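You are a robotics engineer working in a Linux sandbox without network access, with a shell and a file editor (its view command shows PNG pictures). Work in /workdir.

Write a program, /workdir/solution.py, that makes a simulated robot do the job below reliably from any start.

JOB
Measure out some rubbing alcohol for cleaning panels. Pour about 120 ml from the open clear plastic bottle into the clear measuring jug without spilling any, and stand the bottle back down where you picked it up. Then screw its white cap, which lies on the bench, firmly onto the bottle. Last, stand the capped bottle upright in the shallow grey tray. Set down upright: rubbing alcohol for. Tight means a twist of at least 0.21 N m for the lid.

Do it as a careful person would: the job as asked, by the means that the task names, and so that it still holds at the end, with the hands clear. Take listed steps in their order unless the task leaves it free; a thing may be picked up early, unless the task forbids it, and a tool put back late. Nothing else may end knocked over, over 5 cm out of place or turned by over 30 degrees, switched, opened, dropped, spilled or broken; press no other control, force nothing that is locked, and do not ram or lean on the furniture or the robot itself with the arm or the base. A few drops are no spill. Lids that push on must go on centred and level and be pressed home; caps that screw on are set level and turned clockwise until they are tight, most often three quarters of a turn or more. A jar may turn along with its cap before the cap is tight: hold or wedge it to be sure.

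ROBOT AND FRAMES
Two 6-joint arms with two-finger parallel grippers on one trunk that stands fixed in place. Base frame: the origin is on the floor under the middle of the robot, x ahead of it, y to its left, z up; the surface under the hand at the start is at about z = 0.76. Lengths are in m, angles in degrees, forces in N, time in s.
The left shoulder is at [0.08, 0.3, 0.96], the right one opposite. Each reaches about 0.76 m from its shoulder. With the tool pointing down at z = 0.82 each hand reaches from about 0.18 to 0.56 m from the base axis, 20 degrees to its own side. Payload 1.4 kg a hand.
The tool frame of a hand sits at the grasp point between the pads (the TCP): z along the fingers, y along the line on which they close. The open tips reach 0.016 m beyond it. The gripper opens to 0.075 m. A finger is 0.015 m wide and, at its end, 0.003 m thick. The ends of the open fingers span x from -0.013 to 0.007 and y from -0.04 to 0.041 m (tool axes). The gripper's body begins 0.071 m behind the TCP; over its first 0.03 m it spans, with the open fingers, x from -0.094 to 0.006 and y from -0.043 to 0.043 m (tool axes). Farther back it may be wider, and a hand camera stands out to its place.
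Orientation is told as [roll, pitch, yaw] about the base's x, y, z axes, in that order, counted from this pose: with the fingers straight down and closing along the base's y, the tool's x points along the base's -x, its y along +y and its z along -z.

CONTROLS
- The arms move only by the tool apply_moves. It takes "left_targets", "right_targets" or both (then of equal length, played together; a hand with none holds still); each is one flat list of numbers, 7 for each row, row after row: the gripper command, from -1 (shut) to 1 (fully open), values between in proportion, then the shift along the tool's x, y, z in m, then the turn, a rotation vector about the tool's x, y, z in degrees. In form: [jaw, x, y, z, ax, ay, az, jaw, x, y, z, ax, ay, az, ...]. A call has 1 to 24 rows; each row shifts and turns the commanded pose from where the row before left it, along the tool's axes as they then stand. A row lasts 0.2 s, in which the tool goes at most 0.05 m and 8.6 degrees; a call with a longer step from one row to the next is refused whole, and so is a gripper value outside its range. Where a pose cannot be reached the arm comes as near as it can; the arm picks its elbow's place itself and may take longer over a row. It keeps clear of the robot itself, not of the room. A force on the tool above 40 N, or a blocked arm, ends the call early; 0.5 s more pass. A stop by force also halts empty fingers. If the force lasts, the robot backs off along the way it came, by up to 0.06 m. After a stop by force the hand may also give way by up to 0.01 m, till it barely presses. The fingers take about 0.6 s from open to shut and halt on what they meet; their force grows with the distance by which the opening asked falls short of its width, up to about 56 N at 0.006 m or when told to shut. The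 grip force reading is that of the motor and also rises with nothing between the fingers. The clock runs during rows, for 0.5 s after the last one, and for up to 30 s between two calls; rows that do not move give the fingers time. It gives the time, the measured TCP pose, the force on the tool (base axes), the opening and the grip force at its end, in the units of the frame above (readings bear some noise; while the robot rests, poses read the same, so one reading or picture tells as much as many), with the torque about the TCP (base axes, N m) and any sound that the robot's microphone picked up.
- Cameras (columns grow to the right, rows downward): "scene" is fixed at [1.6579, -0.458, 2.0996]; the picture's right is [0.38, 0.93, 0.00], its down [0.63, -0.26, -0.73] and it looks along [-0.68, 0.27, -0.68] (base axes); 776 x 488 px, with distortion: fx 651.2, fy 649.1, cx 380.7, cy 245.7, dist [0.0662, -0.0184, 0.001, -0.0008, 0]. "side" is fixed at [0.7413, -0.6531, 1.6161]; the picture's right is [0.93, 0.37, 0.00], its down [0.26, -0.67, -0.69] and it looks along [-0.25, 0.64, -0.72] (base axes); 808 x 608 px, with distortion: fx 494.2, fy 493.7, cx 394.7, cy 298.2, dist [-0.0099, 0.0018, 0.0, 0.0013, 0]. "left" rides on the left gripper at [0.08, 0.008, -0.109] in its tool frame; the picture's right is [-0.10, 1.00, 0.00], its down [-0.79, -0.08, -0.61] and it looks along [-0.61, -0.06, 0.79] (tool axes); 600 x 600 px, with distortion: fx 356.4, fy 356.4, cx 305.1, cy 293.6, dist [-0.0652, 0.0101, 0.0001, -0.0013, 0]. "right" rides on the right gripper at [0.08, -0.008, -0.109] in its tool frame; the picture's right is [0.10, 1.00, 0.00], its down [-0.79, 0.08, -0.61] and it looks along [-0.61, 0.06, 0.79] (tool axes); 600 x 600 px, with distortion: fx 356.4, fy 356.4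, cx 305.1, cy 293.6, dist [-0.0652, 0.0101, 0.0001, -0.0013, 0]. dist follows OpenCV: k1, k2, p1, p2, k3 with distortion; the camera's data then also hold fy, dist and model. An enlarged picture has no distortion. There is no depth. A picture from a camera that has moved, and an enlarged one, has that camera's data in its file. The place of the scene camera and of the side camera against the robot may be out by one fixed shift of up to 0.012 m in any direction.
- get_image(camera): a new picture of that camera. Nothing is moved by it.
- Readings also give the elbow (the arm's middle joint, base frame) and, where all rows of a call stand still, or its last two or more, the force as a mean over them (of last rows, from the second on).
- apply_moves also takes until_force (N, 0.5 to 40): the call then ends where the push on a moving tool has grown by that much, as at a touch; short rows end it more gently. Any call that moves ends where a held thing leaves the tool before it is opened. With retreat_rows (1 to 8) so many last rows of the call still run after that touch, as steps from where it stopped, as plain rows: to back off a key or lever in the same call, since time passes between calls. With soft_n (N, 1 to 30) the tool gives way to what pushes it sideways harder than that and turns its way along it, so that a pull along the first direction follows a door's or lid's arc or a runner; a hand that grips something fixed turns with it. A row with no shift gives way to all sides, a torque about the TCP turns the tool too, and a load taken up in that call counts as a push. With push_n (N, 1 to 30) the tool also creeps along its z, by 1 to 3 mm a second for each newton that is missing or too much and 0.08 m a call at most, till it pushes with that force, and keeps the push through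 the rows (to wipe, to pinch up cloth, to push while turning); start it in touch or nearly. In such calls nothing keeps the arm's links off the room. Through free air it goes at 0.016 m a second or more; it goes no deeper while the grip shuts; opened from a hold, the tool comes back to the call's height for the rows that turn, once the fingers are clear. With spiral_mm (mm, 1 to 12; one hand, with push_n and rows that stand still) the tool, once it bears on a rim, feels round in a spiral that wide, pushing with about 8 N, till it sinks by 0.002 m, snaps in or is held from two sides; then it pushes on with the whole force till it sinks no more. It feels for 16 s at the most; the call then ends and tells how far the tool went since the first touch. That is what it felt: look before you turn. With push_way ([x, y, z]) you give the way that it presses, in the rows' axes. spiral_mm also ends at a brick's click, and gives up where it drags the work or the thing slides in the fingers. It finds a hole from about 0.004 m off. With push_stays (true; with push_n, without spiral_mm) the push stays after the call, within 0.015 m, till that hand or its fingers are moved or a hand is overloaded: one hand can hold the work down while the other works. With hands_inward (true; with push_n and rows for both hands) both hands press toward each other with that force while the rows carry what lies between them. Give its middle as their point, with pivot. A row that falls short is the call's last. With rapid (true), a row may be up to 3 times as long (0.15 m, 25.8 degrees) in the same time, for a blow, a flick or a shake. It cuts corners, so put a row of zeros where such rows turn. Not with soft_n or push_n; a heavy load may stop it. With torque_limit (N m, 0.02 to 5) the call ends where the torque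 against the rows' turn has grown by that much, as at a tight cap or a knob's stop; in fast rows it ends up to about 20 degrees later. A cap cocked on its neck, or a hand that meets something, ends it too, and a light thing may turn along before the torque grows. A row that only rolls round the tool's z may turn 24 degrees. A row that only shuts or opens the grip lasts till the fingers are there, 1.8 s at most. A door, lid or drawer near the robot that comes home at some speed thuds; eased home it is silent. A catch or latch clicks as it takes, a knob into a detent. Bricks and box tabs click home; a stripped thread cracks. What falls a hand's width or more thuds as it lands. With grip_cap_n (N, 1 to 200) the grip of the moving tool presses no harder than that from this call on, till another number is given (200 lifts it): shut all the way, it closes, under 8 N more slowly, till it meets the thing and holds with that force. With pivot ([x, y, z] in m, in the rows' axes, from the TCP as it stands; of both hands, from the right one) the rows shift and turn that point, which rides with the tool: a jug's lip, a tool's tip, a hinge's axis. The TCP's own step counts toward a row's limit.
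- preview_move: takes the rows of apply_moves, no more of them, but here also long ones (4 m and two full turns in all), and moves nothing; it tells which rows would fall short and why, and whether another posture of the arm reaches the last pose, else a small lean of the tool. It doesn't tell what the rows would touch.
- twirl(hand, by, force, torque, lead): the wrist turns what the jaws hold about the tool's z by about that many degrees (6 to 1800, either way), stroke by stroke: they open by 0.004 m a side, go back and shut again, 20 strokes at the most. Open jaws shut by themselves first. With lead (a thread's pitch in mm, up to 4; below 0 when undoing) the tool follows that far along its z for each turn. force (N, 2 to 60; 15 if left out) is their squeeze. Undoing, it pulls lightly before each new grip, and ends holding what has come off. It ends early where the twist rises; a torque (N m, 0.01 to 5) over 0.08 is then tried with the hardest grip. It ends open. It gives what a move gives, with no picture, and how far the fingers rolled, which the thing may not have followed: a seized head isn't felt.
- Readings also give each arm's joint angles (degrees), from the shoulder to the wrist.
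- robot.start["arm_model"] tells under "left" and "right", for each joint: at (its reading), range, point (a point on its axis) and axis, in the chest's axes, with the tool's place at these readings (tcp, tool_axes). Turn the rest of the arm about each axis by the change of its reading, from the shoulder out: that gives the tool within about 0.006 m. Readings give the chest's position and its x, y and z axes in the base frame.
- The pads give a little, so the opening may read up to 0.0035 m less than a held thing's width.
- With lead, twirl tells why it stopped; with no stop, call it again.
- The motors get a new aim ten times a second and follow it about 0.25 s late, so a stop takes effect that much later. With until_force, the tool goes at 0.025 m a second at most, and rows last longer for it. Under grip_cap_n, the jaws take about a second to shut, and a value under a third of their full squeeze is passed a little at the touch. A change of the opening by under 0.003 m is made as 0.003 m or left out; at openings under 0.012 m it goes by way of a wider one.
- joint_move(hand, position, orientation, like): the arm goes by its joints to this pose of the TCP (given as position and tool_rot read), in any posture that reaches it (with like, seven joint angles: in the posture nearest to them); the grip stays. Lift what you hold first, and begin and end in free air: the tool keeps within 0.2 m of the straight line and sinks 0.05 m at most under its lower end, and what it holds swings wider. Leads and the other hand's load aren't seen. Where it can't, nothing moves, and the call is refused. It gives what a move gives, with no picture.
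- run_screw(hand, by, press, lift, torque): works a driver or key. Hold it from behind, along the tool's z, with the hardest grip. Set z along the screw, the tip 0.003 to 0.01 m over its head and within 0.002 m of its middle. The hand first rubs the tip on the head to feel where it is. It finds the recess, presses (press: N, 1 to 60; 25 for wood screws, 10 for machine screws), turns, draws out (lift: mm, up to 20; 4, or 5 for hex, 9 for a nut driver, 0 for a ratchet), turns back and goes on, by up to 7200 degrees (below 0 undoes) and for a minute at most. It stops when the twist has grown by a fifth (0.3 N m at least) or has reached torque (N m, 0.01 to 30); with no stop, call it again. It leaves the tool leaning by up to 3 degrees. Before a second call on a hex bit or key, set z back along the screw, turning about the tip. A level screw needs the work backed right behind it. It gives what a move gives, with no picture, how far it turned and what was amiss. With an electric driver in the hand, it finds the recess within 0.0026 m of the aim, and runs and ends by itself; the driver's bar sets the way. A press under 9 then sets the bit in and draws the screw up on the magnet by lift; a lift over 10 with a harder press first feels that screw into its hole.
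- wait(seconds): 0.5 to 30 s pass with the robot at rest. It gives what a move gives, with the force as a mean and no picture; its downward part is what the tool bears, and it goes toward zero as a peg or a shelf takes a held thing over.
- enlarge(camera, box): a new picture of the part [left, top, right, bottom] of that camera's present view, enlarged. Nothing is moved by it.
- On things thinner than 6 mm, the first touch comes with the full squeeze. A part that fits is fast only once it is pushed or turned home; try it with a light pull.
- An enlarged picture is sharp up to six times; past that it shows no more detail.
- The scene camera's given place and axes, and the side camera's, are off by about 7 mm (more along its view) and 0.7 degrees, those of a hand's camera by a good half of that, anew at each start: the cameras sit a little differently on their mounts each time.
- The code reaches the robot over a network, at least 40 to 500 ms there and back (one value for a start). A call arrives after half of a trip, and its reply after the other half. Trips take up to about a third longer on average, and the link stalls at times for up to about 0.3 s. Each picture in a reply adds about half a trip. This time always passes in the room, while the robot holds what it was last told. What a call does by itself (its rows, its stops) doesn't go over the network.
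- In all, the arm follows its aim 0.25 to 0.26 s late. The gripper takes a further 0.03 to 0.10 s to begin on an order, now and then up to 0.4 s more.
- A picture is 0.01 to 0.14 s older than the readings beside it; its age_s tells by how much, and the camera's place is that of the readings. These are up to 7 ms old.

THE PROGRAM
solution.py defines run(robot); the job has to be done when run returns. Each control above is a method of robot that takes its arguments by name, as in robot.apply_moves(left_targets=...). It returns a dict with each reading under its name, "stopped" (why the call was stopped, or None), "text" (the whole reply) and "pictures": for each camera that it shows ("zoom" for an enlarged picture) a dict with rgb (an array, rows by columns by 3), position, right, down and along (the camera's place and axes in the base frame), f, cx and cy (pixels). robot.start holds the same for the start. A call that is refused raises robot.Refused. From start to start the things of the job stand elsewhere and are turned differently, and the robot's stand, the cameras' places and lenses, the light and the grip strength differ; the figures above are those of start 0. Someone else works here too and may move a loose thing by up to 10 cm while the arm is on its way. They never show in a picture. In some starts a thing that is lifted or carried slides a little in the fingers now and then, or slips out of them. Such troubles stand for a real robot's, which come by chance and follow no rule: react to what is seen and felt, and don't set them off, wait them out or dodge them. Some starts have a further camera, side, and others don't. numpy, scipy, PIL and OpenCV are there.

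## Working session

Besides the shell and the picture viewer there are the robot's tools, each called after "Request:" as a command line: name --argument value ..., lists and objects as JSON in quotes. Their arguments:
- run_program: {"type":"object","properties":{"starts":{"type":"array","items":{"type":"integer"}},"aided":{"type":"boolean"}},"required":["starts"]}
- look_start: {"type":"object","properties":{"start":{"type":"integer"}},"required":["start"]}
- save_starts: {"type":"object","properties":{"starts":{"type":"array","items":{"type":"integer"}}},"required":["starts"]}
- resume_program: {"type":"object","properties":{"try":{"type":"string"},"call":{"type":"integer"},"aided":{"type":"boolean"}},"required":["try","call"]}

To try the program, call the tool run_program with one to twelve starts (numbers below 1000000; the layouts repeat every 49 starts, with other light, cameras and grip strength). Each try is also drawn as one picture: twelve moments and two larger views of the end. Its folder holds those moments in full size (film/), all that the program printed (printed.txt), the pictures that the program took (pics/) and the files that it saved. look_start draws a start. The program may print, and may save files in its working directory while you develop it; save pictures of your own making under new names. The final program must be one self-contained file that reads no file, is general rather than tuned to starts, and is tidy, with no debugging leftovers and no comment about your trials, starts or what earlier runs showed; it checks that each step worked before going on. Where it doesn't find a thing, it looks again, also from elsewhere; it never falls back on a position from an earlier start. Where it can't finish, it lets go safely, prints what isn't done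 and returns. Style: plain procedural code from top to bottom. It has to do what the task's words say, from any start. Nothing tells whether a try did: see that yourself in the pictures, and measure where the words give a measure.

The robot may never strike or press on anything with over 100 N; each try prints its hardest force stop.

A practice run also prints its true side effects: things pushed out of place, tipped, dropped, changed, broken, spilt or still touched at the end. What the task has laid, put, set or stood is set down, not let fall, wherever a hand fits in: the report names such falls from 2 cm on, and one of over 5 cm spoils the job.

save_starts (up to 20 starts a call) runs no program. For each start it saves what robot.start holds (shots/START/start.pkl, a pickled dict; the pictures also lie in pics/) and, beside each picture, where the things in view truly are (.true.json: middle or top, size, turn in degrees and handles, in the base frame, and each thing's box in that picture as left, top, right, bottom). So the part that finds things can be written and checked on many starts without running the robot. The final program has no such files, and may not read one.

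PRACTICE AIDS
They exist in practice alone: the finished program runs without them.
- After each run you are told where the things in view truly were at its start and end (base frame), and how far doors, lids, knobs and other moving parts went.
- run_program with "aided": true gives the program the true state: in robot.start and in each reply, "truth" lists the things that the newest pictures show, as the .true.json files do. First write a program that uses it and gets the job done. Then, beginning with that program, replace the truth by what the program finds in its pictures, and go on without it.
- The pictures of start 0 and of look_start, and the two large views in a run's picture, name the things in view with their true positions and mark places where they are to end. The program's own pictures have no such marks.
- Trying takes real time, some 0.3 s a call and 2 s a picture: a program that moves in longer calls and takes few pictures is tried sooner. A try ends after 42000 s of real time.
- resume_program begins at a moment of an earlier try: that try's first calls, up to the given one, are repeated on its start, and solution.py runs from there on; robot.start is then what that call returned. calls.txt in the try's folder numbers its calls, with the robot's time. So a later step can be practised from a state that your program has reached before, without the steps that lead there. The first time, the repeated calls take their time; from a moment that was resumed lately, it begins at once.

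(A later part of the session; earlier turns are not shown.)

View /tmp/s318.png

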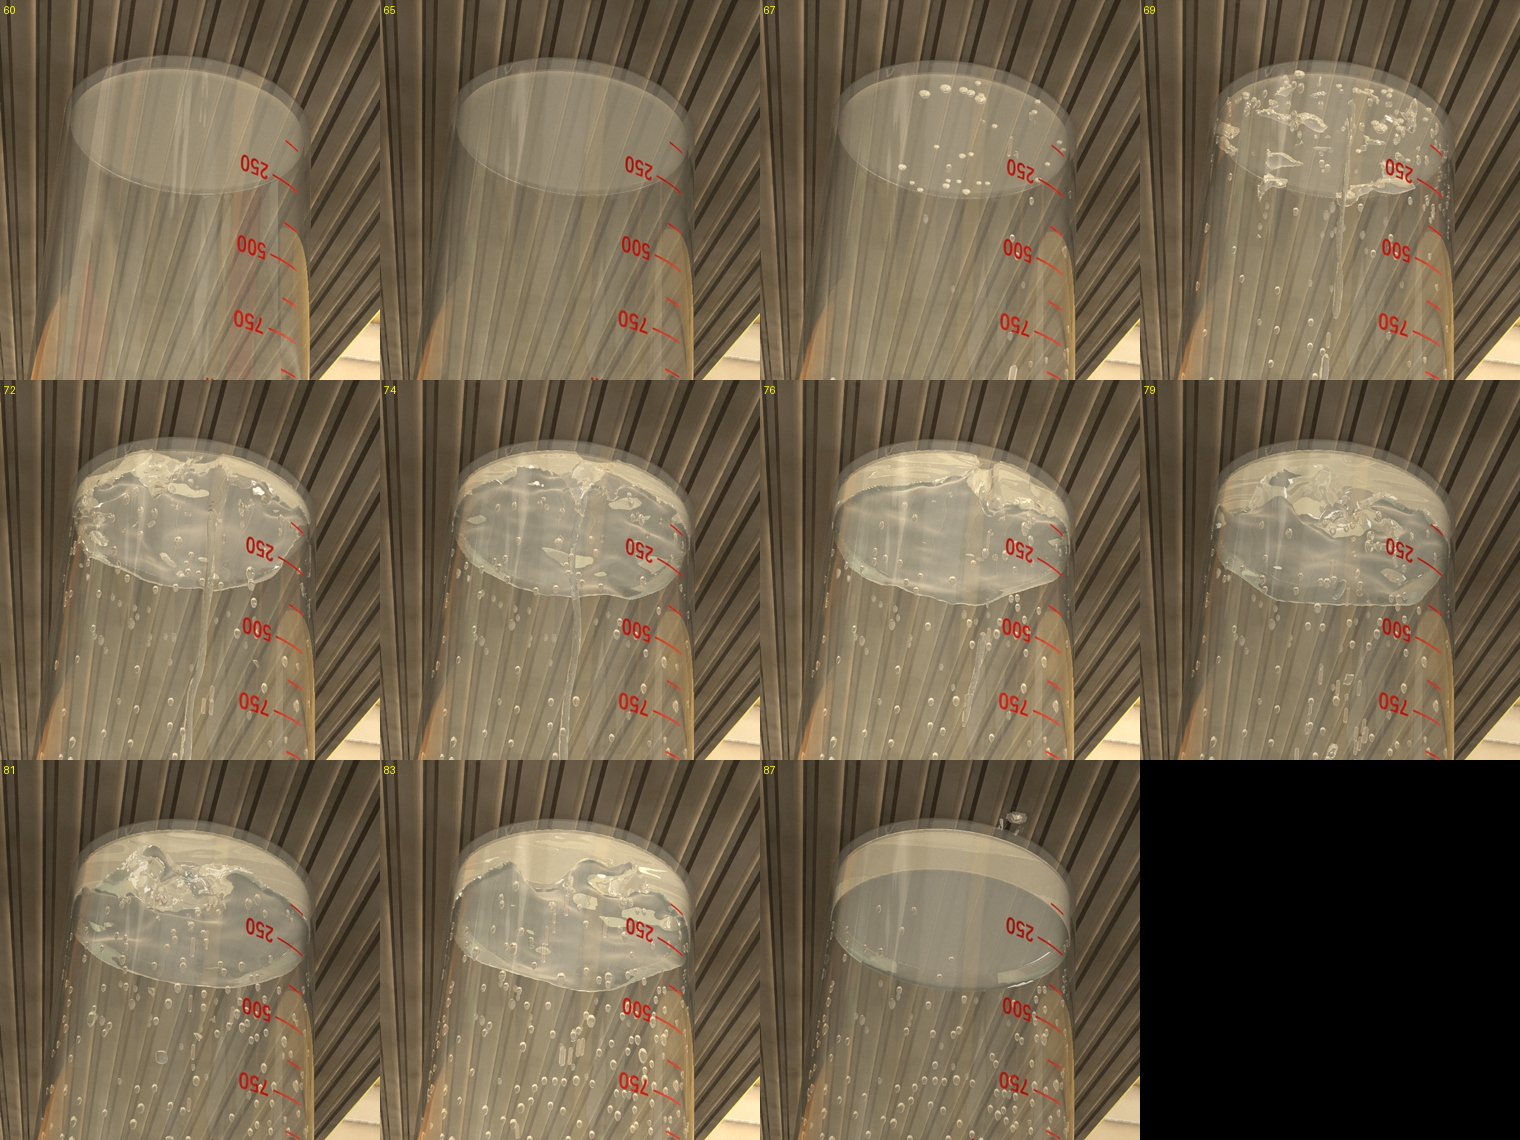

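```bash
cd /workdir && sed -n 1300,1666p solution.py; sed -n 80,92p runs/041_start318/calls.txt | cut -c1-220
```

```text
def let_flow(arm, jug, way, tilt, volume):
    """Tilt the bottle on, ever more slowly, until the dose is about to be in the jug. Returns the last tilt.

    While splashes hide the level, it is reckoned from the tilt.
    """
    clock, rate, reckoned = arm["reply"]["t"], 0.0, volume
    tilt_bottle(arm, jug, way, tilt, 16)
    while tilt < MOST_TILT:
        passed, clock = min(arm["reply"]["t"] - clock, 2.5), arm["reply"]["t"]
        seen = look_at_jug(arm["other"], jug)
        gain = np.clip(seen - volume, 0, 30 * passed)
        volume, rate, reckoned = volume + gain, (rate + gain / passed) / 2, seen or reckoned
        if max(reckoned, volume + 1.3 * rate * passed) > DOSE - 2:
            break
        step = min(passed * (DOSE + 20 - volume) / 105, MOST_TILT - tilt)
        tilt, reckoned = tilt + step, reckoned + YIELD * step
        tilt_bottle(arm, jug, way, tilt, 13)
    return tilt


def bring_to_jug(arm, room):
    """Take the bottle over the jug, and the other hand to where it sees the jug's wall. Returns the way to tilt."""
    watcher = arm["other"]
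    look_up(watcher, room, "jug")
    for _ in range(3):
        rest(watcher, room)
        way = plan_pour(arm, room, arm["held"])
        if way is None:
            break
        go_to(arm, room, pouring_pose(arm["held"], room["jug"], way, 0))
        go(watcher, room, viewing_posture(watcher, room, "jug"))
        if still_there(watcher, room, "jug"):
            return way
    raise Setback("the hand cannot tilt the bottle over the jug")


def pour(arms, room, job):
    """Pour the dose into the jug, while the other hand's camera watches the level."""
    able = (arm for arm in arms if plan_grasp(arm, room, "bottle") and plan_pour(arm, room, GRIPS["bottle"][0]))
    arm = next(able, None)
    if arm is None:
        raise Setback("neither hand can both take the bottle and tilt it over the jug")
    pick_up(arm, room, "bottle")
    job.setdefault("home", arm["held"]["stood"])
    way = bring_to_jug(arm, room)
    watcher, jug = arm["other"], room["jug"]
    check_grip(arm)
    try:
        tilt_bottle(arm, jug, way, 60, 20)
        check_held(arm)
        see_jug(watcher, jug)
        settle(arm, pouring_pose(arm["held"], jug, way, 60), 0.003)
        tilt, volume = FIRST_TILT, look_at_jug(watcher, jug)
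        for _ in range(8):
            if volume < DOSE - 7:
                tilt = let_flow(arm, jug, way, tilt, volume) - 1
                tilt_bottle(arm, jug, way, 55, 35)
                wait(arm, 2.5)
                volume = look_at_jug(watcher, jug)
    finally:
        if arm["held"]:
            tilt_bottle(arm, jug, way, 0, 25)
            wait(arm, 1.5)
    if volume < DOSE - 12:
        raise Setback(f"only about {volume:.0f} ml have come out of the bottle")
    print(f"About {volume:.0f} ml are in the jug.")


def stand_back(arms, room, job):
    """Stand the bottle where it was picked up."""
    for arm in arms:
        if arm["held"] is None:
            rest(arm, room)
    carry_bottle(arms, room, job["home"])


# ---------------------------------------------------------------- capping
# One hand holds the bottle where it stands between the arms; the other faces it and turns the cap in strokes.

STEADYING_GRIP = grip_of(15, 0.087, -0.006)     # keeps the holder's fingers out of the capper's way
STROKE = 45                                     # degrees
HOOK = 9                                        # degrees by which the cap leans as it is set on
TWIST = 0.4                                     # N m


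def stroke_start(capper, holder_azimuth):
    return holder_azimuth - 154 * capper["side"] + STROKE / 2


def plan_station(capper, room):
    """A spot for the bottle, and the holder's azimuth, at which both hands can do their parts; or None.

    Spot and holder keep to the strip of the bench in which the things stand, for that is known to be free.
    """
    holder, stands = capper["other"], room["bottle"]["foot"]
    near = sorted(place["foot"][0] for place in room.values())[1] - 0.05
    far = max(place["foot"][0] for name, place in room.items() if name != "tray")
    spots = [np.array([x, y, BENCH]) for x in np.arange(near, far, 0.02) for y in np.arange(-0.16, 0.17, 0.02)]
    fixed = {name: room[name] for name in ("jug", "tray")}

    def options():
        for spot in [stands, *sorted(spots, key=lambda spot: np.linalg.norm(spot - stands))]:
            body = balls_between(spot + 0.045 * UP, spot + 0.13 * UP, 0.031)
            if spot is not stands and room_round(body, room, robot_balls(holder), "bottle") < 0.025:
                continue
            there = {**room, "bottle": {"foot": spot, "azimuth": 0.0}}
            for azimuth in capper["side"] * np.array([90, 100, 80, 110, 70]):
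                if (spot - 0.2 * heading(azimuth))[0] > far + 0.01:
                    continue
                holding = grasp_postures(holder, "bottle", STEADYING_GRIP, azimuth, spot)
                start = stroke_start(capper, azimuth)
                turning = holding and postures_along(capper, [
                    holding_pose(GRIPS["cap"][0], start - turned, spot + height * UP, turn(heading(start - 90), lean) @ UP)
                    for turned, height, lean in ((0, LIP + 0.04, HOOK), (0, LIP, HOOK), (0, CAP_HOME, 0),
                                                 (STROKE + 3, CAP_HOME, 0))], spare=4)
                if turning and min(q[2] for q in turning[2:]) > 42:
                    clear = min(clearance(holder, fixed, holding), clearance(capper, fixed, turning))
                    if clear > 0.008 and "cap" in room:
                        clear = min(clear, max((each[0] for each in grasps(capper, there, "cap")), default=0))
                    yield clear, (spot, azimuth)

    return first_good(options(), 0.011, 0.008)


def see_cap(capper, foot, axis):
    """The cap's foot and axis as the capper's camera sees them, and the view with the cap masked out."""
    bottle, upright = held_place(capper["other"])
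    view = look_closely(capper, (foot + bottle + LIP * upright) / 2, 0.042)
    foot, axis, score = fit_outline(view, "near cap", foot, axis, [0.006, 0.006, 0.006, 0.04, 0.12], FINE)
    if score < SURE["near cap"]:
        raise Setback("the cap is not where the hand expects it")
    rims = np.array([0.017 * heading(a) + z * UP for a in range(0, 360, 15) for z in (-0.0003, 0.016)])
    cv2.fillConvexPoly(view["free"], cv2.convexHull(project(view, foot + rims @ swing(UP, axis).T).astype(np.int32)), 0)
    return foot, axis, view


def line_up(capper):
    """See, in one picture, how the cap lies in the fingers and where the neck is under it."""
    *cap, view = see_cap(capper, *held_place(capper))
    *bottle, score = fit_outline(view, "neck", *held_place(capper["other"]), [0.008, 0.008, 0.005, 0, 0], FINE)
    if score < SURE["neck"]:
        raise Setback("the bottle's neck is not where the hand expects it")
    note_held(capper, *cap)
    note_held(capper["other"], *bottle)


def is_seated(capper, foot, axis):
    """Whether the cap, looked for at this place, is level and has sunk close to the collar of the neck."""
    upright = held_place(capper["other"])[1]
    foot, axis, view = see_cap(capper, foot, axis)
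    bottle, _, score = fit_outline(view, "neck", foot - CAP_HOME * axis, axis, [0.003, 0.003, 0.008, 0, 0], FINE)
    seated = score > SURE["neck"] and (foot - bottle) @ axis < LIP - 0.005 and angle_between(axis, upright) < 8
    if seated:
        note_held(capper["other"], foot - CAP_HOME * upright, upright)
    return seated


def over_neck(capper, grip, azimuth, height):
    foot, axis = held_place(capper["other"])
    return holding_pose(grip, azimuth, foot + height * axis, axis)


def swivel(capper, degrees, step, sink=0.0, **options):
    """Turn the hand about the bottle's axis, counterclockwise from above. Returns whether it met a stop."""
    (p, R), (foot, axis) = pose_now(capper), held_place(capper["other"])
    parts = np.linspace(0, 1, int(np.ceil(abs(degrees) / step)) + 2)[1:]
    return follow(capper, [(foot + turn(axis, degrees * k) @ (p - foot) - sink * k * axis, turn(axis, degrees * k) @ R)
                           for k in parts], **options)


def hand_azimuth(arm):
    return bearing(np.cross(pose_now(arm)[1][:, 1], UP))


def dip(capper, azimuth, lead, stops):
    """Lower the cap in one go from well above the neck. Returns the lead that was missing at the end.

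    Each stop is a height over the bottle's foot, a shift ahead, and the angle by which the cap's near edge hangs
    down. Every joint comes from the same side each time, so its friction repeats itself.
    """
    foot, axis = held_place(capper["other"])
    poses = [holding_pose(capper["held"], azimuth, foot + height * axis + ahead * heading(azimuth),
                          turn(heading(azimuth - 90), tilt) @ axis)
             for height, ahead, tilt in [(LIP + 0.04, *stops[0][1:]), *stops]]
    way = postures_along(capper, [poses[0], *(pose for a, b in zip(poses, poses[1:]) for pose in blend(a, b, 0.004, 3))],
                         joints_now(capper))
    if way is None:
        raise Setback(f"the {capper['hand']} hand cannot reach the bottle's neck")
    above, slack = way[0] + lead, np.array([1.5, 0, 0, 0, 2.5, 2.5])
    command(capper, [*joint_line(capper, capper["sent"], above, 0.012), *(above - k * slack for k in (1, 1, 1, 0.5, 0))])
    command(capper, way + lead)
    return way[-1] - joints_now(capper)


def seat_cap(capper, azimuth):
    """Hook the cap's near edge behind the neck, push it on and level it. Two dips that halt over the lip find the lead."""
    lead = lead_now(capper)
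    try:
        for _ in range(5):
            for height, gain in ((0.016, 1.0), (0.011, 0.5)):
                lead = lead + gain * dip(capper, azimuth, lead, [(LIP + height, -0.005, HOOK)])
                line_up(capper)
            dip(capper, azimuth, lead, [(CAP_HOME + 0.003, -0.005, HOOK), (CAP_HOME, 0.003, HOOK), (CAP_HOME - 0.003, 0, 0)])
            if is_seated(capper, *held_place(capper)):
                return
        raise Setback("the cap does not go onto the neck")
    except Setback:
        if capper["held"]:
            dip(capper, azimuth, lead, [(LIP + 0.035, 0, 0)])
        raise


def tighten(capper, azimuth):
    """Turn the cap clockwise, stroke by stroke, until it has stopped the hand twice running."""
    stops = 0
    for _ in range(20):
        command(capper, joint_line(capper, capper["sent"], capper["sent"] - 0.6 * lead_now(capper), 0.004, 1.0))
        set_jaw(capper, 0.046)
        swivel(capper, azimuth - hand_azimuth(capper), 7)
        foot, upright = held_place(capper["other"])
        if not is_seated(capper, foot + CAP_HOME * upright, upright):
            raise Setback("the cap does not sit level on the neck")
        if stops == 2:
            return
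        settle(capper, over_neck(capper, GRIPS["cap"][0], azimuth, CAP_HOME), 0.0015)
        set_jaw(capper, 0, grip_cap_n=32)
        if abs(gap(capper) - 0.031) > 0.003:
            raise Setback("the fingers did not close on the cap")
        stops = stops + 1 if swivel(capper, -STROKE, 3, 0.001, torque_limit=TWIST) else 0
    raise Setback("the cap does not get tight")


def plan_capping(arms, room):
    """Which hand is to turn the cap, whether it has to pick it up before the bottle is moved, and the station."""
    for capper in arms:
        plan = plan_station(capper, room)
        if plan:
            return capper, False, *plan
        if "cap" in room and plan_grasp(capper, room, "cap"):
            plan = plan_station(capper, {name: place for name, place in room.items() if name != "cap"})
            if plan:
                return capper, True, *plan
    raise Setback("the hands have no room to screw the cap on")


def screw_cap(arms, room, job):
    """Screw the cap onto the bottle."""
    if "tight" in job:
        return
    look_round(arms, room)
    capper, cap_first, spot, holder_azimuth = plan_capping(arms, room)
    holder, azimuth = capper["other"], stroke_start(capper, holder_azimuth)
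    if cap_first:
        pick_up(capper, room, "cap")
        rest(capper, room)
    if np.linalg.norm(spot - room["bottle"]["foot"]) > 0.001:
        carry_bottle(arms, room, spot)
    if "cap" in room:
        pick_up(capper, room, "cap")
    grip = capper["held"] or GRIPS["cap"][0]
    go_to(capper, room, holding_pose(grip, azimuth, room["bottle"]["foot"] + (LIP + 0.035) * UP))
    take_hold(holder, room, "bottle", STEADYING_GRIP, holder_azimuth)
    if capper["held"] is None:
        move(capper, over_neck(capper, grip, azimuth, LIP))
    else:
        check_held(capper)
        seat_cap(capper, azimuth)
        capper["held"] = None
        job["loose"].remove("cap")
        swivel(capper, -STROKE, 3, 0.002, torque_limit=TWIST)
    tighten(capper, azimuth)
    job["tight"] = True
    back_out(capper, room, None)
    rest(capper, room)
    let_go(holder, room)


# ---------------------------------------------------------------- the tray, and the job as a whole

def tray_spots(room):
    return spots_round(room["tray"]["foot"] + TRAY_FLOOR * UP)


def check_in_tray(arm, room):
    """Make sure that the tray lies round the bottle."""
    tray = room["tray"] = find(survey_views([arm], room, SURVEYS[0]), "tray", room["tray"]) or room["tray"]
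    offset = (room["bottle"]["foot"] - tray["foot"]) @ turn(UP, tray["azimuth"])
    if np.any(np.abs(offset[:2]) > TRAY[:2] - 0.025):
        raise Setback("the bottle does not stand in the tray")


def stand_in_tray(arms, room, job):
    """Stand the capped bottle in the tray."""
    arm = pick_bottle_for(arms, room, tray_spots(room))
    watcher = arm["other"]
    for _ in range(3):
        plan = bring_over(arm, room, tray_spots(room))
        go(watcher, room, viewing_posture(watcher, room, "tray"))
        stayed = still_there(watcher, room, "tray")
        rest(watcher, room)
        if stayed:
            set_down(arm, room, *plan)
            check_in_tray(arm, room)
            return
    raise Setback("the tray does not stay where it is")


def rise(arms):
    """Lift both hands clear of whatever stands on the bench."""
    for arm in arms:
        p = pose_now(arm)[0]
        above = joints_for(arm, (np.r_[p[:2], BENCH + 0.275], aim(bearing(p - arm["points"][0]), 62)))
        play(arm, joint_line(arm, joints_now(arm), rest_posture(arm) if above is None else above))


def regroup(arms, room, job):
    """Take the empty hands out of the way, and put down whatever is held where it stood."""
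    for arm in sorted(arms, key=lambda arm: bool(arm["held"])):
        if arm["held"] is None:
            set_jaw(arm, JAW)
            if pose_now(arm)[0][2] < BENCH + 0.22:
                back_out(arm, room, None)
            rest(arm, room)
        elif not arm["held"]["lifted"]:
            let_go(arm, room)
    for arm in arms:
        if arm["held"]:
            survey(arms, room, job["loose"])
            set_down(arm, room, *bring_over(arm, room, spots_round(arm["held"]["stood"])))


def carry_out(step, words, arms, room, job):
    """Do a step. After a setback, clear the hands, look round and begin it again. Returns whether it is done."""
    for attempt in range(8):
        try:
            if attempt:
                regroup(arms, room, job)
            if attempt > 1:
                look_round(arms, room)
            survey(arms, room, job["loose"])
            for name in job["loose"]:
                if name not in room and not holder_of(arms, name):
                    raise Setback(f"the {name} is nowhere to be seen")
            step(arms, room, job)
            return True
        except (Setback, arms[0]["robot"].Refused) as setback:
            print(f"While {words}: {setback}.")
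    return False


def run(robot):
    arms = [make_arm(robot, "left"), make_arm(robot, "right")]
    arms[0]["other"], arms[1]["other"] = arms[1], arms[0]
    room, job = {}, {"loose": list(POSTS)}
    steps = [(pour, "pouring 120 ml into the jug"), (stand_back, "standing the bottle back"),
             (screw_cap, "screwing the cap on"), (stand_in_tray, "standing the bottle in the tray")]
    rise(arms)
    while steps and carry_out(*steps[0], arms, room, job):
        del steps[0]
    if not steps:
        print("The job is done.")
        return
    try:
        regroup(arms, room, job)
    except (Setback, robot.Refused) as setback:
        print(f"While clearing the hands: {setback}.")
    print("Not done:", "; ".join(words for _, words in steps) + ".")
80 147.4 s apply_moves
81 148.9 s apply_moves
82 150.2 s apply_moves
83 151.2 s apply_moves
84 152.3 s apply_moves
85 154.2 s apply_moves
86 156.6 s apply_moves
87 157.0 s get_image
88 163.5 s apply_moves
89 164.7 s apply_moves
90 166.4 s apply_moves
91 166.8 s get_image
92 169.7 s apply_moves
```

```bash
cd /workdir && cat > dev/jugs_small.py <<'EOF'
import sys, glob, re
from PIL import Image, ImageDraw
runs = sorted(sum((glob.glob('runs/' + g) for g in sys.argv[2:]), []))
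tiles = []
for r in runs:
    n = sorted(int(re.findall(r'(\d+)_zoom', p)[0]) for p in glob.glob(r + '/pics/*_zoom.png'))
    if not n: continue
    last = next((a for a, b in zip(n, n[1:]) if b - a > 35), n[-1])
    im = Image.open(f'{r}/pics/{last:03d}_zoom.png').convert('RGB').resize((330, 330))
    ImageDraw.Draw(im).text((5, 5), f'{r[5:]} {last}', fill=(255, 255, 0))
    tiles.append(im)
sheet = Image.new('RGB', (330 * 6, 330 * ((len(tiles) + 5) // 6)))
for i, t in enumerate(tiles):
    sheet.paste(t, (330 * (i % 6), 330 * (i // 6)))
sheet.save(sys.argv[1])
EOF
python3 dev/jugs_small.py /tmp/jugs_all.png '034_*' '036_*' '037_*' '038_*' '039_*' '040_*'
```

```text
(no output)
```

View /tmp/jugs_all.png

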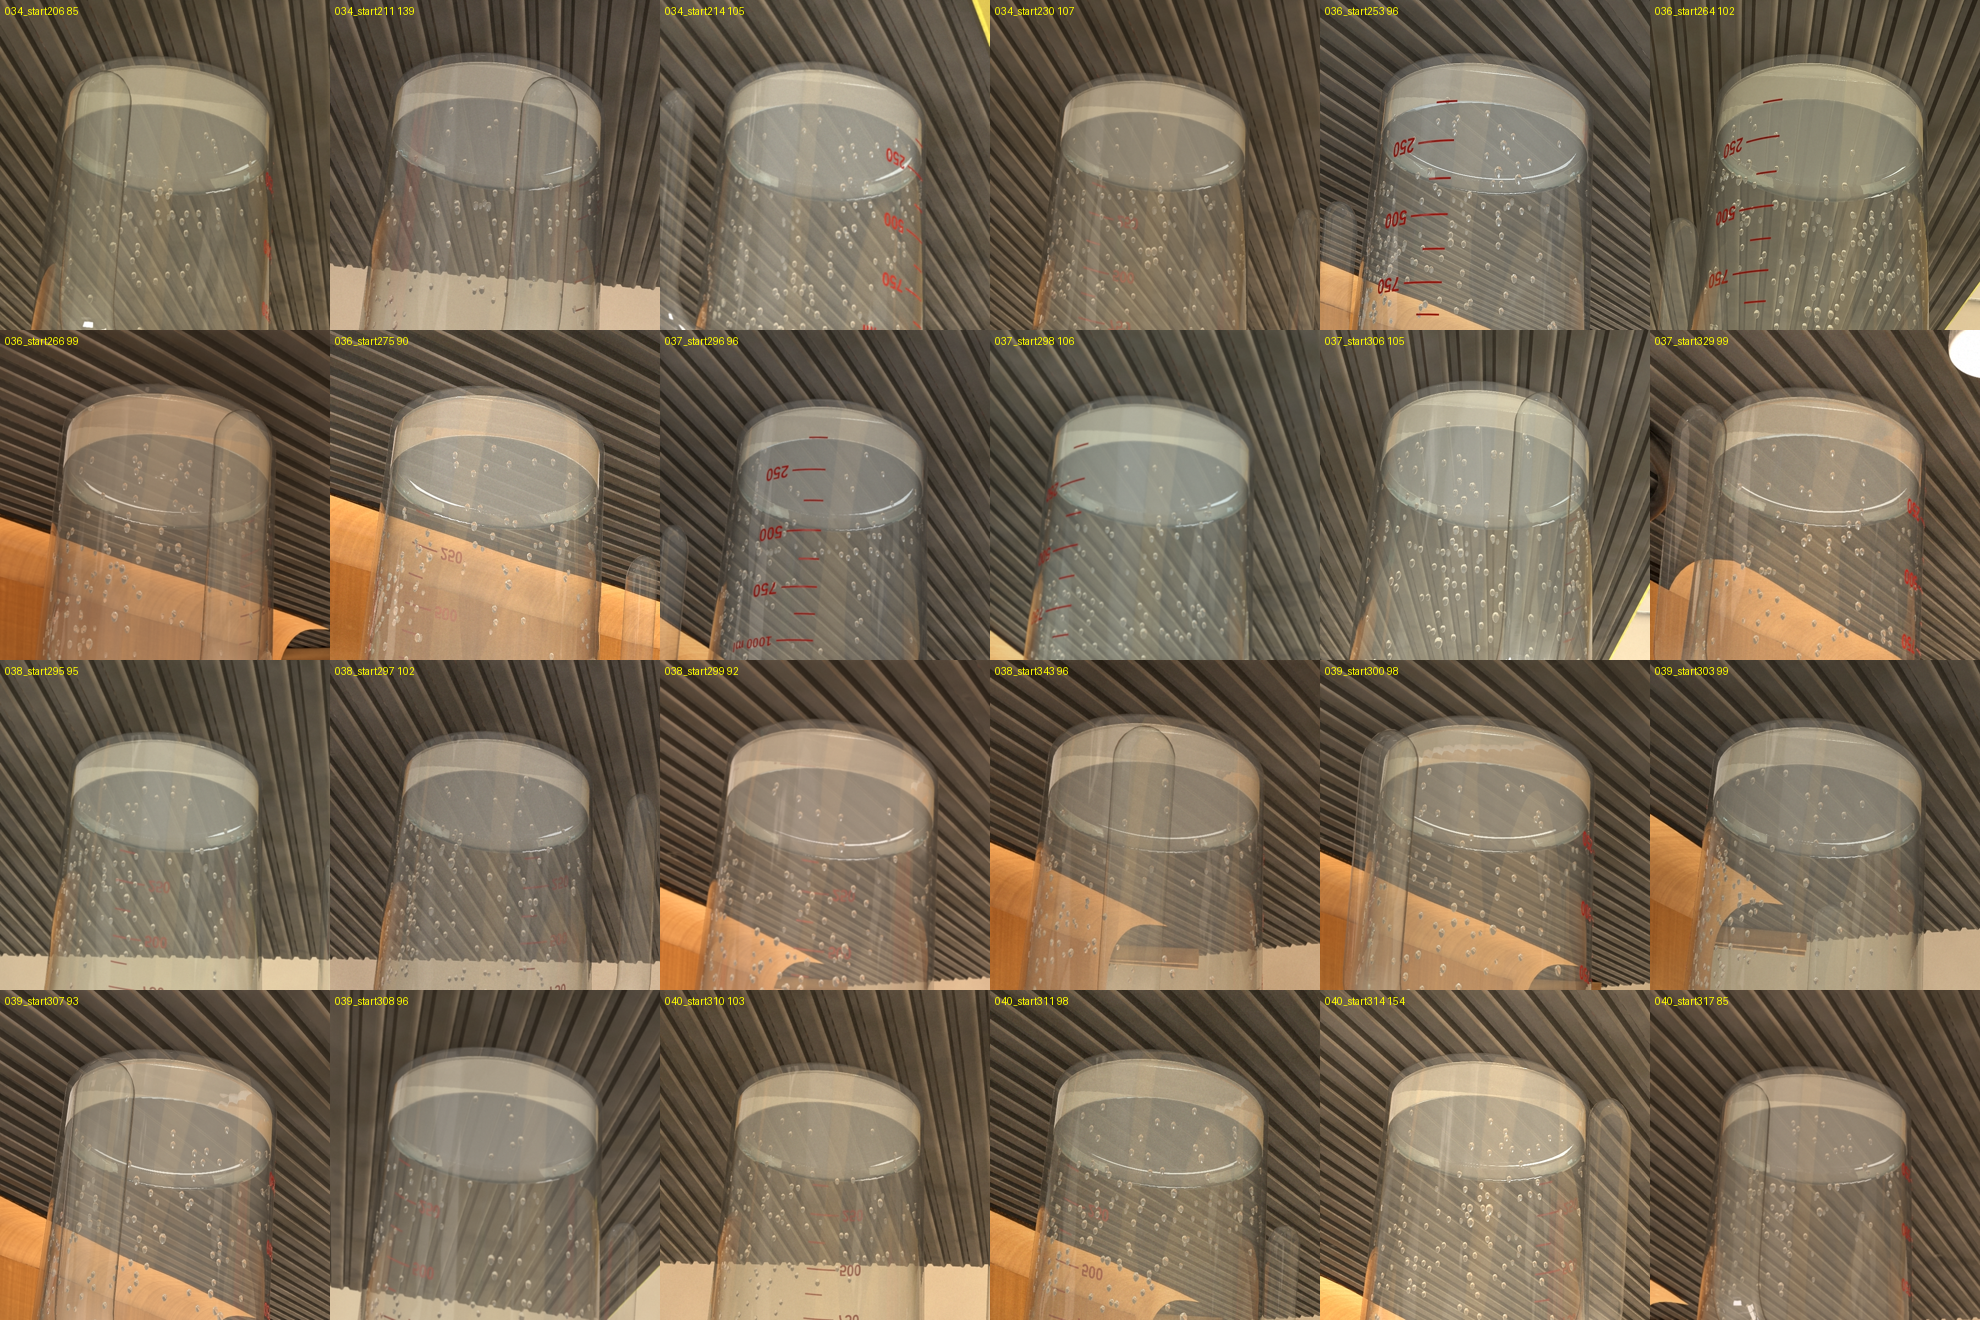

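Request:
run_program --starts '[322,323,325,326]'

```text
start 322: the program ran to its end; ended at 1176 s after 605 calls; force stops 0; side effects: none; picture: runs/042_start322/film.png
truly, at the start (base frame, m): rubbing alcohol bottle middle [0.48, 0.103, 0.839], turned 10.0 degrees; measuring jug middle [0.516, 0.397, 0.832], turned 74.0 degrees; tray for finished work top [0.475, -0.296, 0.764], turned 95.0 degrees; tray for finished work middle [0.475, -0.296, 0.777], turned 95.0 degrees; lid middle [0.48, -0.03, 0.768], turned -90.0 degrees; press plug middle [0.715, -0.25, 0.814], turned -180.0 degrees
truly, at the end (base frame, m): rubbing alcohol bottle middle [0.449, -0.315, 0.843], turned -26.0 degrees; measuring jug middle [0.516, 0.397, 0.832], turned 74.0 degrees; tray for finished work top [0.475, -0.296, 0.764], turned 95.0 degrees; lid middle [0.449, -0.315, 0.918], turned -27.0 degrees; tray for finished work middle [0.475, -0.296, 0.777], turned 95.0 degrees
truly, parts that move: tongs arm turns from -6 (shut) to 0 (open) degrees: 0 at the start, 0 to 0 on the way, 0 at the end
About 115 ml are in the jug.
While standing the bottle in the tray: the right arm does not get where it is sent.
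While standing the bottle in the tray: the bottle is not where it was.
While standing the bottle in the tray: the bottle is nowhere to be seen.
While standing the bottle in the tray: the bottle is nowhere to be seen.
While standing the bottle in the tray: the bottle is nowhere to be seen.
While standing the bottle in the tray: the bottle is nowhere to be seen.
While standing the bottle in the tray: the bottle is nowhere to be seen.
While standing the bottle in the tray: the bottle is nowhere to be seen.
Not done: standing the bottle in the tray.

start 323: the program ran to its end; ended at 578 s after 371 calls; force stops 0; side effects: none; picture: runs/042_start323/film.png
truly, at the start (base frame, m): rubbing alcohol bottle middle [0.384, -0.106, 0.839], turned -34.0 degrees; measuring jug middle [0.438, 0.201, 0.832], turned -104.0 degrees; tray for finished work top [0.463, -0.47, 0.764], turned 17.0 degrees; tray for finished work middle [0.463, -0.47, 0.777], turned 17.0 degrees; press plug middle [0.615, -0.25, 0.814], turned -180.0 degrees; lid middle [0.38, -0.03, 0.768], turned -90.0 degrees; press cord middle [0.688, 0.034, 0.855]
truly, at the end (base frame, m): rubbing alcohol bottle middle [0.493, -0.49, 0.843], turned -132.0 degrees; measuring jug middle [0.438, 0.201, 0.832], turned -104.0 degrees; tray for finished work top [0.463, -0.47, 0.764], turned 17.0 degrees; lid middle [0.493, -0.49, 0.918], turned -60.0 degrees; tray for finished work middle [0.463, -0.47, 0.777], turned 17.0 degrees; press plug middle [0.615, -0.25, 0.814], turned -180.0 degrees
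truly, parts that move: tongs arm turns from -6 (shut) to 0 (open) degrees: 0 at the start, 0 to 0 on the way, 0 at the end; power switch turns from -11 (shut) to 11 (open) degrees: -11 at the start, -11 to -11 on the way, -11 at the end; breaker reset button slides from 0 (shut) to 4 (open) mm: -0 at the start, -0 to -0 on the way, -0 at the end
While pouring 120 ml into the jug: the cap is nowhere to be seen.
While pouring 120 ml into the jug: the cap is nowhere to be seen.
About 117 ml are in the jug.
The job is done.

start 325: the program ran to its end; ended at 476 s after 284 calls; force stops 0; side effects: none; picture: runs/042_start325/film.png
truly, at the start (base frame, m): rubbing alcohol bottle middle [0.549, 0.043, 0.839], turned -11.0 degrees; measuring jug middle [0.417, 0.449, 0.832], turned 156.0 degrees; tray for finished work top [0.445, -0.331, 0.764], turned 97.0 degrees; tray for finished work middle [0.445, -0.331, 0.777], turned 97.0 degrees; press plug middle [0.665, -0.2, 0.814], turned -180.0 degrees; lid middle [0.43, 0.02, 0.768], turned -90.0 degrees; press cord middle [0.738, 0.084, 0.855]
truly, at the end (base frame, m): rubbing alcohol bottle middle [0.487, -0.326, 0.843], turned -75.0 degrees; measuring jug middle [0.417, 0.449, 0.832], turned 156.0 degrees; tray for finished work top [0.445, -0.331, 0.764], turned 97.0 degrees; lid middle [0.487, -0.326, 0.918], turned -107.0 degrees; tray for finished work middle [0.445, -0.331, 0.777], turned 97.0 degrees
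truly, parts that move: tongs arm turns from -6 (shut) to 0 (open) degrees: 0 at the start, 0 to 0 on the way, 0 at the end
About 117 ml are in the jug.
The job is done.

start 326: the program ran to its end; ended at 692 s after 393 calls; force stops 0; side effects: none; picture: runs/042_start326/film.png
truly, at the start (base frame, m): rubbing alcohol bottle middle [0.419, -0.105, 0.839], turned 36.0 degrees; measuring jug middle [0.489, 0.177, 0.832], turned -109.0 degrees; tray for finished work top [0.44, -0.545, 0.764], turned 93.0 degrees; tray for finished work middle [0.44, -0.545, 0.777], turned 93.0 degrees; press plug middle [0.665, -0.25, 0.814], turned -180.0 degrees; lid middle [0.43, -0.03, 0.768], turned -90.0 degrees; press cord middle [0.738, 0.034, 0.855]
truly, at the end (base frame, m): rubbing alcohol bottle middle [0.402, -0.567, 0.843], turned -54.0 degrees; measuring jug middle [0.489, 0.177, 0.832], turned -109.0 degrees; tray for finished work top [0.44, -0.545, 0.764], turned 93.0 degrees; lid middle [0.402, -0.567, 0.917], turned -44.0 degrees; tray for finished work middle [0.44, -0.545, 0.777], turned 93.0 degrees; press plug middle [0.665, -0.25, 0.814], turned -180.0 degrees
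truly, parts that move: tongs arm turns from -6 (shut) to 0 (open) degrees: 0 at the start, 0 to 0 on the way, 0 at the end; breaker reset button slides from 0 (shut) to 4 (open) mm: -0 at the start, -0 to -0 on the way, -0 at the end
While pouring 120 ml into the jug: the cap is nowhere to be seen.
While pouring 120 ml into the jug: the cap is nowhere to be seen.
About 117 ml are in the jug.
The job is done.
```

```bash
cd /workdir && cat runs/042_start322/printed.txt | head -20; ls runs/042_start322; awk 'NR>=255 && NR<=345' runs/042_start322/calls.txt | paste - - - | cut -c1-160; ls runs/042_start322/pics | grep png | tr '\n' ' '; ls dev
```

```text
About 115 ml are in the jug.
While standing the bottle in the tray: the right arm does not get where it is sent.
While standing the bottle in the tray: the bottle is not where it was.
While standing the bottle in the tray: the bottle is nowhere to be seen.
While standing the bottle in the tray: the bottle is nowhere to be seen.
While standing the bottle in the tray: the bottle is nowhere to be seen.
While standing the bottle in the tray: the bottle is nowhere to be seen.
While standing the bottle in the tray: the bottle is nowhere to be seen.
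While standing the bottle in the tray: the bottle is nowhere to be seen.
Not done: standing the bottle in the tray.
calls.txt
film
film.png
pics
printed.txt
solution.py
255 473.6 s apply_moves	256 475.1 s apply_moves	257 476.9 s apply_moves
258 478.5 s apply_moves	259 478.8 s get_image	260 481.6 s apply_moves
261 481.8 s get_image	262 485.8 s apply_moves	263 486.0 s get_image
264 489.4 s apply_moves	265 489.7 s get_image	266 493.3 s apply_moves
267 494.9 s apply_moves	268 495.1 s get_image	269 498.1 s apply_moves
270 498.3 s get_image	271 502.3 s apply_moves	272 502.5 s get_image
273 505.9 s apply_moves	274 506.2 s get_image	275 509.6 s apply_moves
276 514.4 s apply_moves	277 514.7 s get_image	278 517.5 s apply_moves
279 517.8 s get_image	280 521.7 s apply_moves	281 522.0 s get_image
282 525.4 s apply_moves	283 525.7 s get_image	284 529.1 s apply_moves
285 530.7 s apply_moves	286 531.0 s get_image	287 533.8 s apply_moves
288 534.1 s get_image	289 538.1 s apply_moves	290 538.4 s get_image
291 541.7 s apply_moves	292 542.0 s get_image	293 545.5 s apply_moves
294 549.5 s apply_moves	295 549.8 s get_image	296 552.6 s apply_moves
297 552.9 s get_image	298 555.7 s apply_moves	299 556.0 s get_image
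300 559.7 s apply_moves	301 560.0 s get_image	302 562.8 s apply_moves
303 565.0 s apply_moves	304 565.3 s get_image	305 567.9 s apply_moves
306 568.2 s get_image	307 571.2 s apply_moves	308 571.5 s get_image
309 575.2 s apply_moves	310 575.4 s get_image	311 577.7 s apply_moves
312 582.8 s apply_moves	313 583.7 s apply_moves	314 585.3 s apply_moves
315 586.3 s apply_moves	316 587.9 s apply_moves	317 588.2 s get_image
318 591.1 s apply_moves	319 591.4 s get_image	320 595.5 s apply_moves
321 595.8 s get_image	322 599.4 s apply_moves	323 599.6 s get_image
324 603.2 s apply_moves	325 604.8 s apply_moves	326 605.1 s get_image
327 608.1 s apply_moves	328 608.4 s get_image	329 612.5 s apply_moves
330 612.7 s get_image	331 616.1 s apply_moves	332 616.4 s get_image
333 620.0 s apply_moves	334 624.9 s apply_moves	335 625.2 s get_image
336 628.2 s apply_moves	337 628.4 s get_image	338 632.7 s apply_moves
339 633.0 s get_image	340 636.4 s apply_moves	341 636.7 s get_image
342 640.3 s apply_moves	343 642.0 s apply_moves	344 642.2 s get_image
345 645.2 s apply_moves		
000_left.png 000_right.png 000_scene.png 000_side.png 005_left.png 007_left.png 010_left.png 012_left.png 016_right.png 018_right.png 021_right.png 023_right.png 028_left.png 032_left.png 037_left.png 042_left.png 045_right.png 054_right.png 055_left.png 058_left.png 059_zoom.png 063_zoom.png 066_zoom.png 068_zoom.png 070_zoom.png 072_zoom.png 075_zoom.png 077_zoom.png 081_zoom.png 083_zoom.png 085_zoom.png 088_zoom.png 090_zoom.png 094_zoom.png 105_left.png 114_left.png 118_left.png 120_left.png 122_left.png 125_left.png 128_right.png 131_right.png 133_right.png 135_right.png 139_left.png 144_zoom.png 147_zoom.png 152_zoom.png 159_right.png 165_right.png 167_zoom.png 171_zoom.png 174_zoom.png 178_zoom.png 183_zoom.png 193_zoom.png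 201_zoom.png 209_zoom.png 217_zoom.png 224_zoom.png 232_zoom.png 239_zoom.png 245_right.png 248_right.png 254_right.png 261_right.png 266_right.png 273_left.png 275_right.png 292_right.png 298_left.png 301_left.png 303_left.png 305_left.png 308_right.png 310_right.png 312_right.png 314_right.png 318_left.png 320_left.png 322_left.png 324_left.png 327_right.png 329_right.png 332_right.png 334_right.png 337_left.png 339_left.png 341_left.png 343_left.png 346_right.png 349_right.png 351_right.png 353_right.png 360_left.png 362_left.png 364_left.png 367_left.png 370_right.png 372_right.png 374_right.png 376_right.png 379_left.png 381_left.png 384_left.png 386_left.png 389_right.png 391_right.png 393_right.png 395_right.png 398_left.png 400_left.png 403_left.png 405_left.png 408_right.png 410_right.png 412_right.png 414_right.png 421_left.png 424_left.png 426_left.png 428_left.png 431_right.png 433_right.png 435_right.png 437_right.png 440_left.png 443_left.png 445_left.png 447_left.png 450_right.png 452_right.png 454_right.png 456_right.png 459_left.png 461_left.png 464_left.png 466_left.png 469_right.png 471_right.png 473_right.png 475_right.png 482_left.png 484_left.png 487_left.png 489_left.png 492_right.png 494_right.png 496_right.png 498_right.png 501_left.png 503_left.png 505_left.png 507_left.png 511_right.png 513_right.png 515_right.png 517_right.png 520_left.png 522_left.png 524_left.png 526_left.png 529_right.png 531_right.png 533_right.png 536_right.png 543_left.png 545_left.png 547_left.png 549_left.png 552_right.png 554_right.png 556_right.png 558_right.png 562_left.png 564_left.png 566_left.png 568_left.png 571_right.png 573_right.png 575_right.png 577_right.png 580_left.png 582_left.png 585_left.png 587_left.png 590_right.png 592_right.png 594_right.png 596_right.png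 603_left.png 605_left.png 607_left.png 609_left.png 612_right.png 615_right.png 617_right.png 619_right.png 622_left.png 624_left.png 626_left.png 628_left.png 631_right.png 633_right.png 635_right.png 637_right.png 641_left.png 643_left.png 645_left.png 647_left.png 650_right.png 652_right.png 654_right.png 656_right.png build.sh
cal_005_start0.pkl
cal_005_start3.pkl
cam.py
env.py
fits.py
jugs.py
jugs_small.py
kin.py
lg.py
lint.py
mat.py
mont.py
montage.py
ov.py
plan_all.sh
reach.py
recal.py
rect.py
show.sh
sub.py
sum.py
t_band.py
t_bot.py
t_cal.py
t_cal2.py
t_cal3.py
t_cal4.py
t_cal5.py
t_cal6.py
t_cal7.py
t_cal8.py
t_cap2.py
t_ctrl.py
t_ctrl2.py
t_ctrl3.py
t_fill.py
t_find.py
t_find2.py
t_find3.py
t_fing.py
t_fing2.py
t_fk.py
t_fk2.py
t_fr.py
t_gauge.py
t_geo.py
t_gview.py
t_h.py
t_jug.py
t_jug2.py
t_jug3.py
t_jug4.py
t_jug5.py
t_jug6.py
t_last.py
t_lead.py
t_lev.py
t_lev2.py
t_lev3.py
t_mat.py
t_miss.py
t_near.py
t_near2.py
t_neck.py
t_neck2.py
t_plan.py
t_pour.py
t_seat.py
t_seat2.py
t_single.py
t_slide.py
t_surv.py
t_surv2.py
t_surv3.py
t_sv.py
t_tray.py
t_tray2.py
t_tray3.py
t_tray4.py
t_two.py
t_two2.py
t_v.py
t_vert.py
tools_dump.py
trace.py
vw.py
x1.py
x10.py
x11.py
x12.py
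x13.py
x14.py
x15.py
x2.py
x3.py
x4.py
x5.py
x6.py
x7.py
x8.py
x9.py
x_common.py
x_dry.py
x_log.py
x_res.py
```

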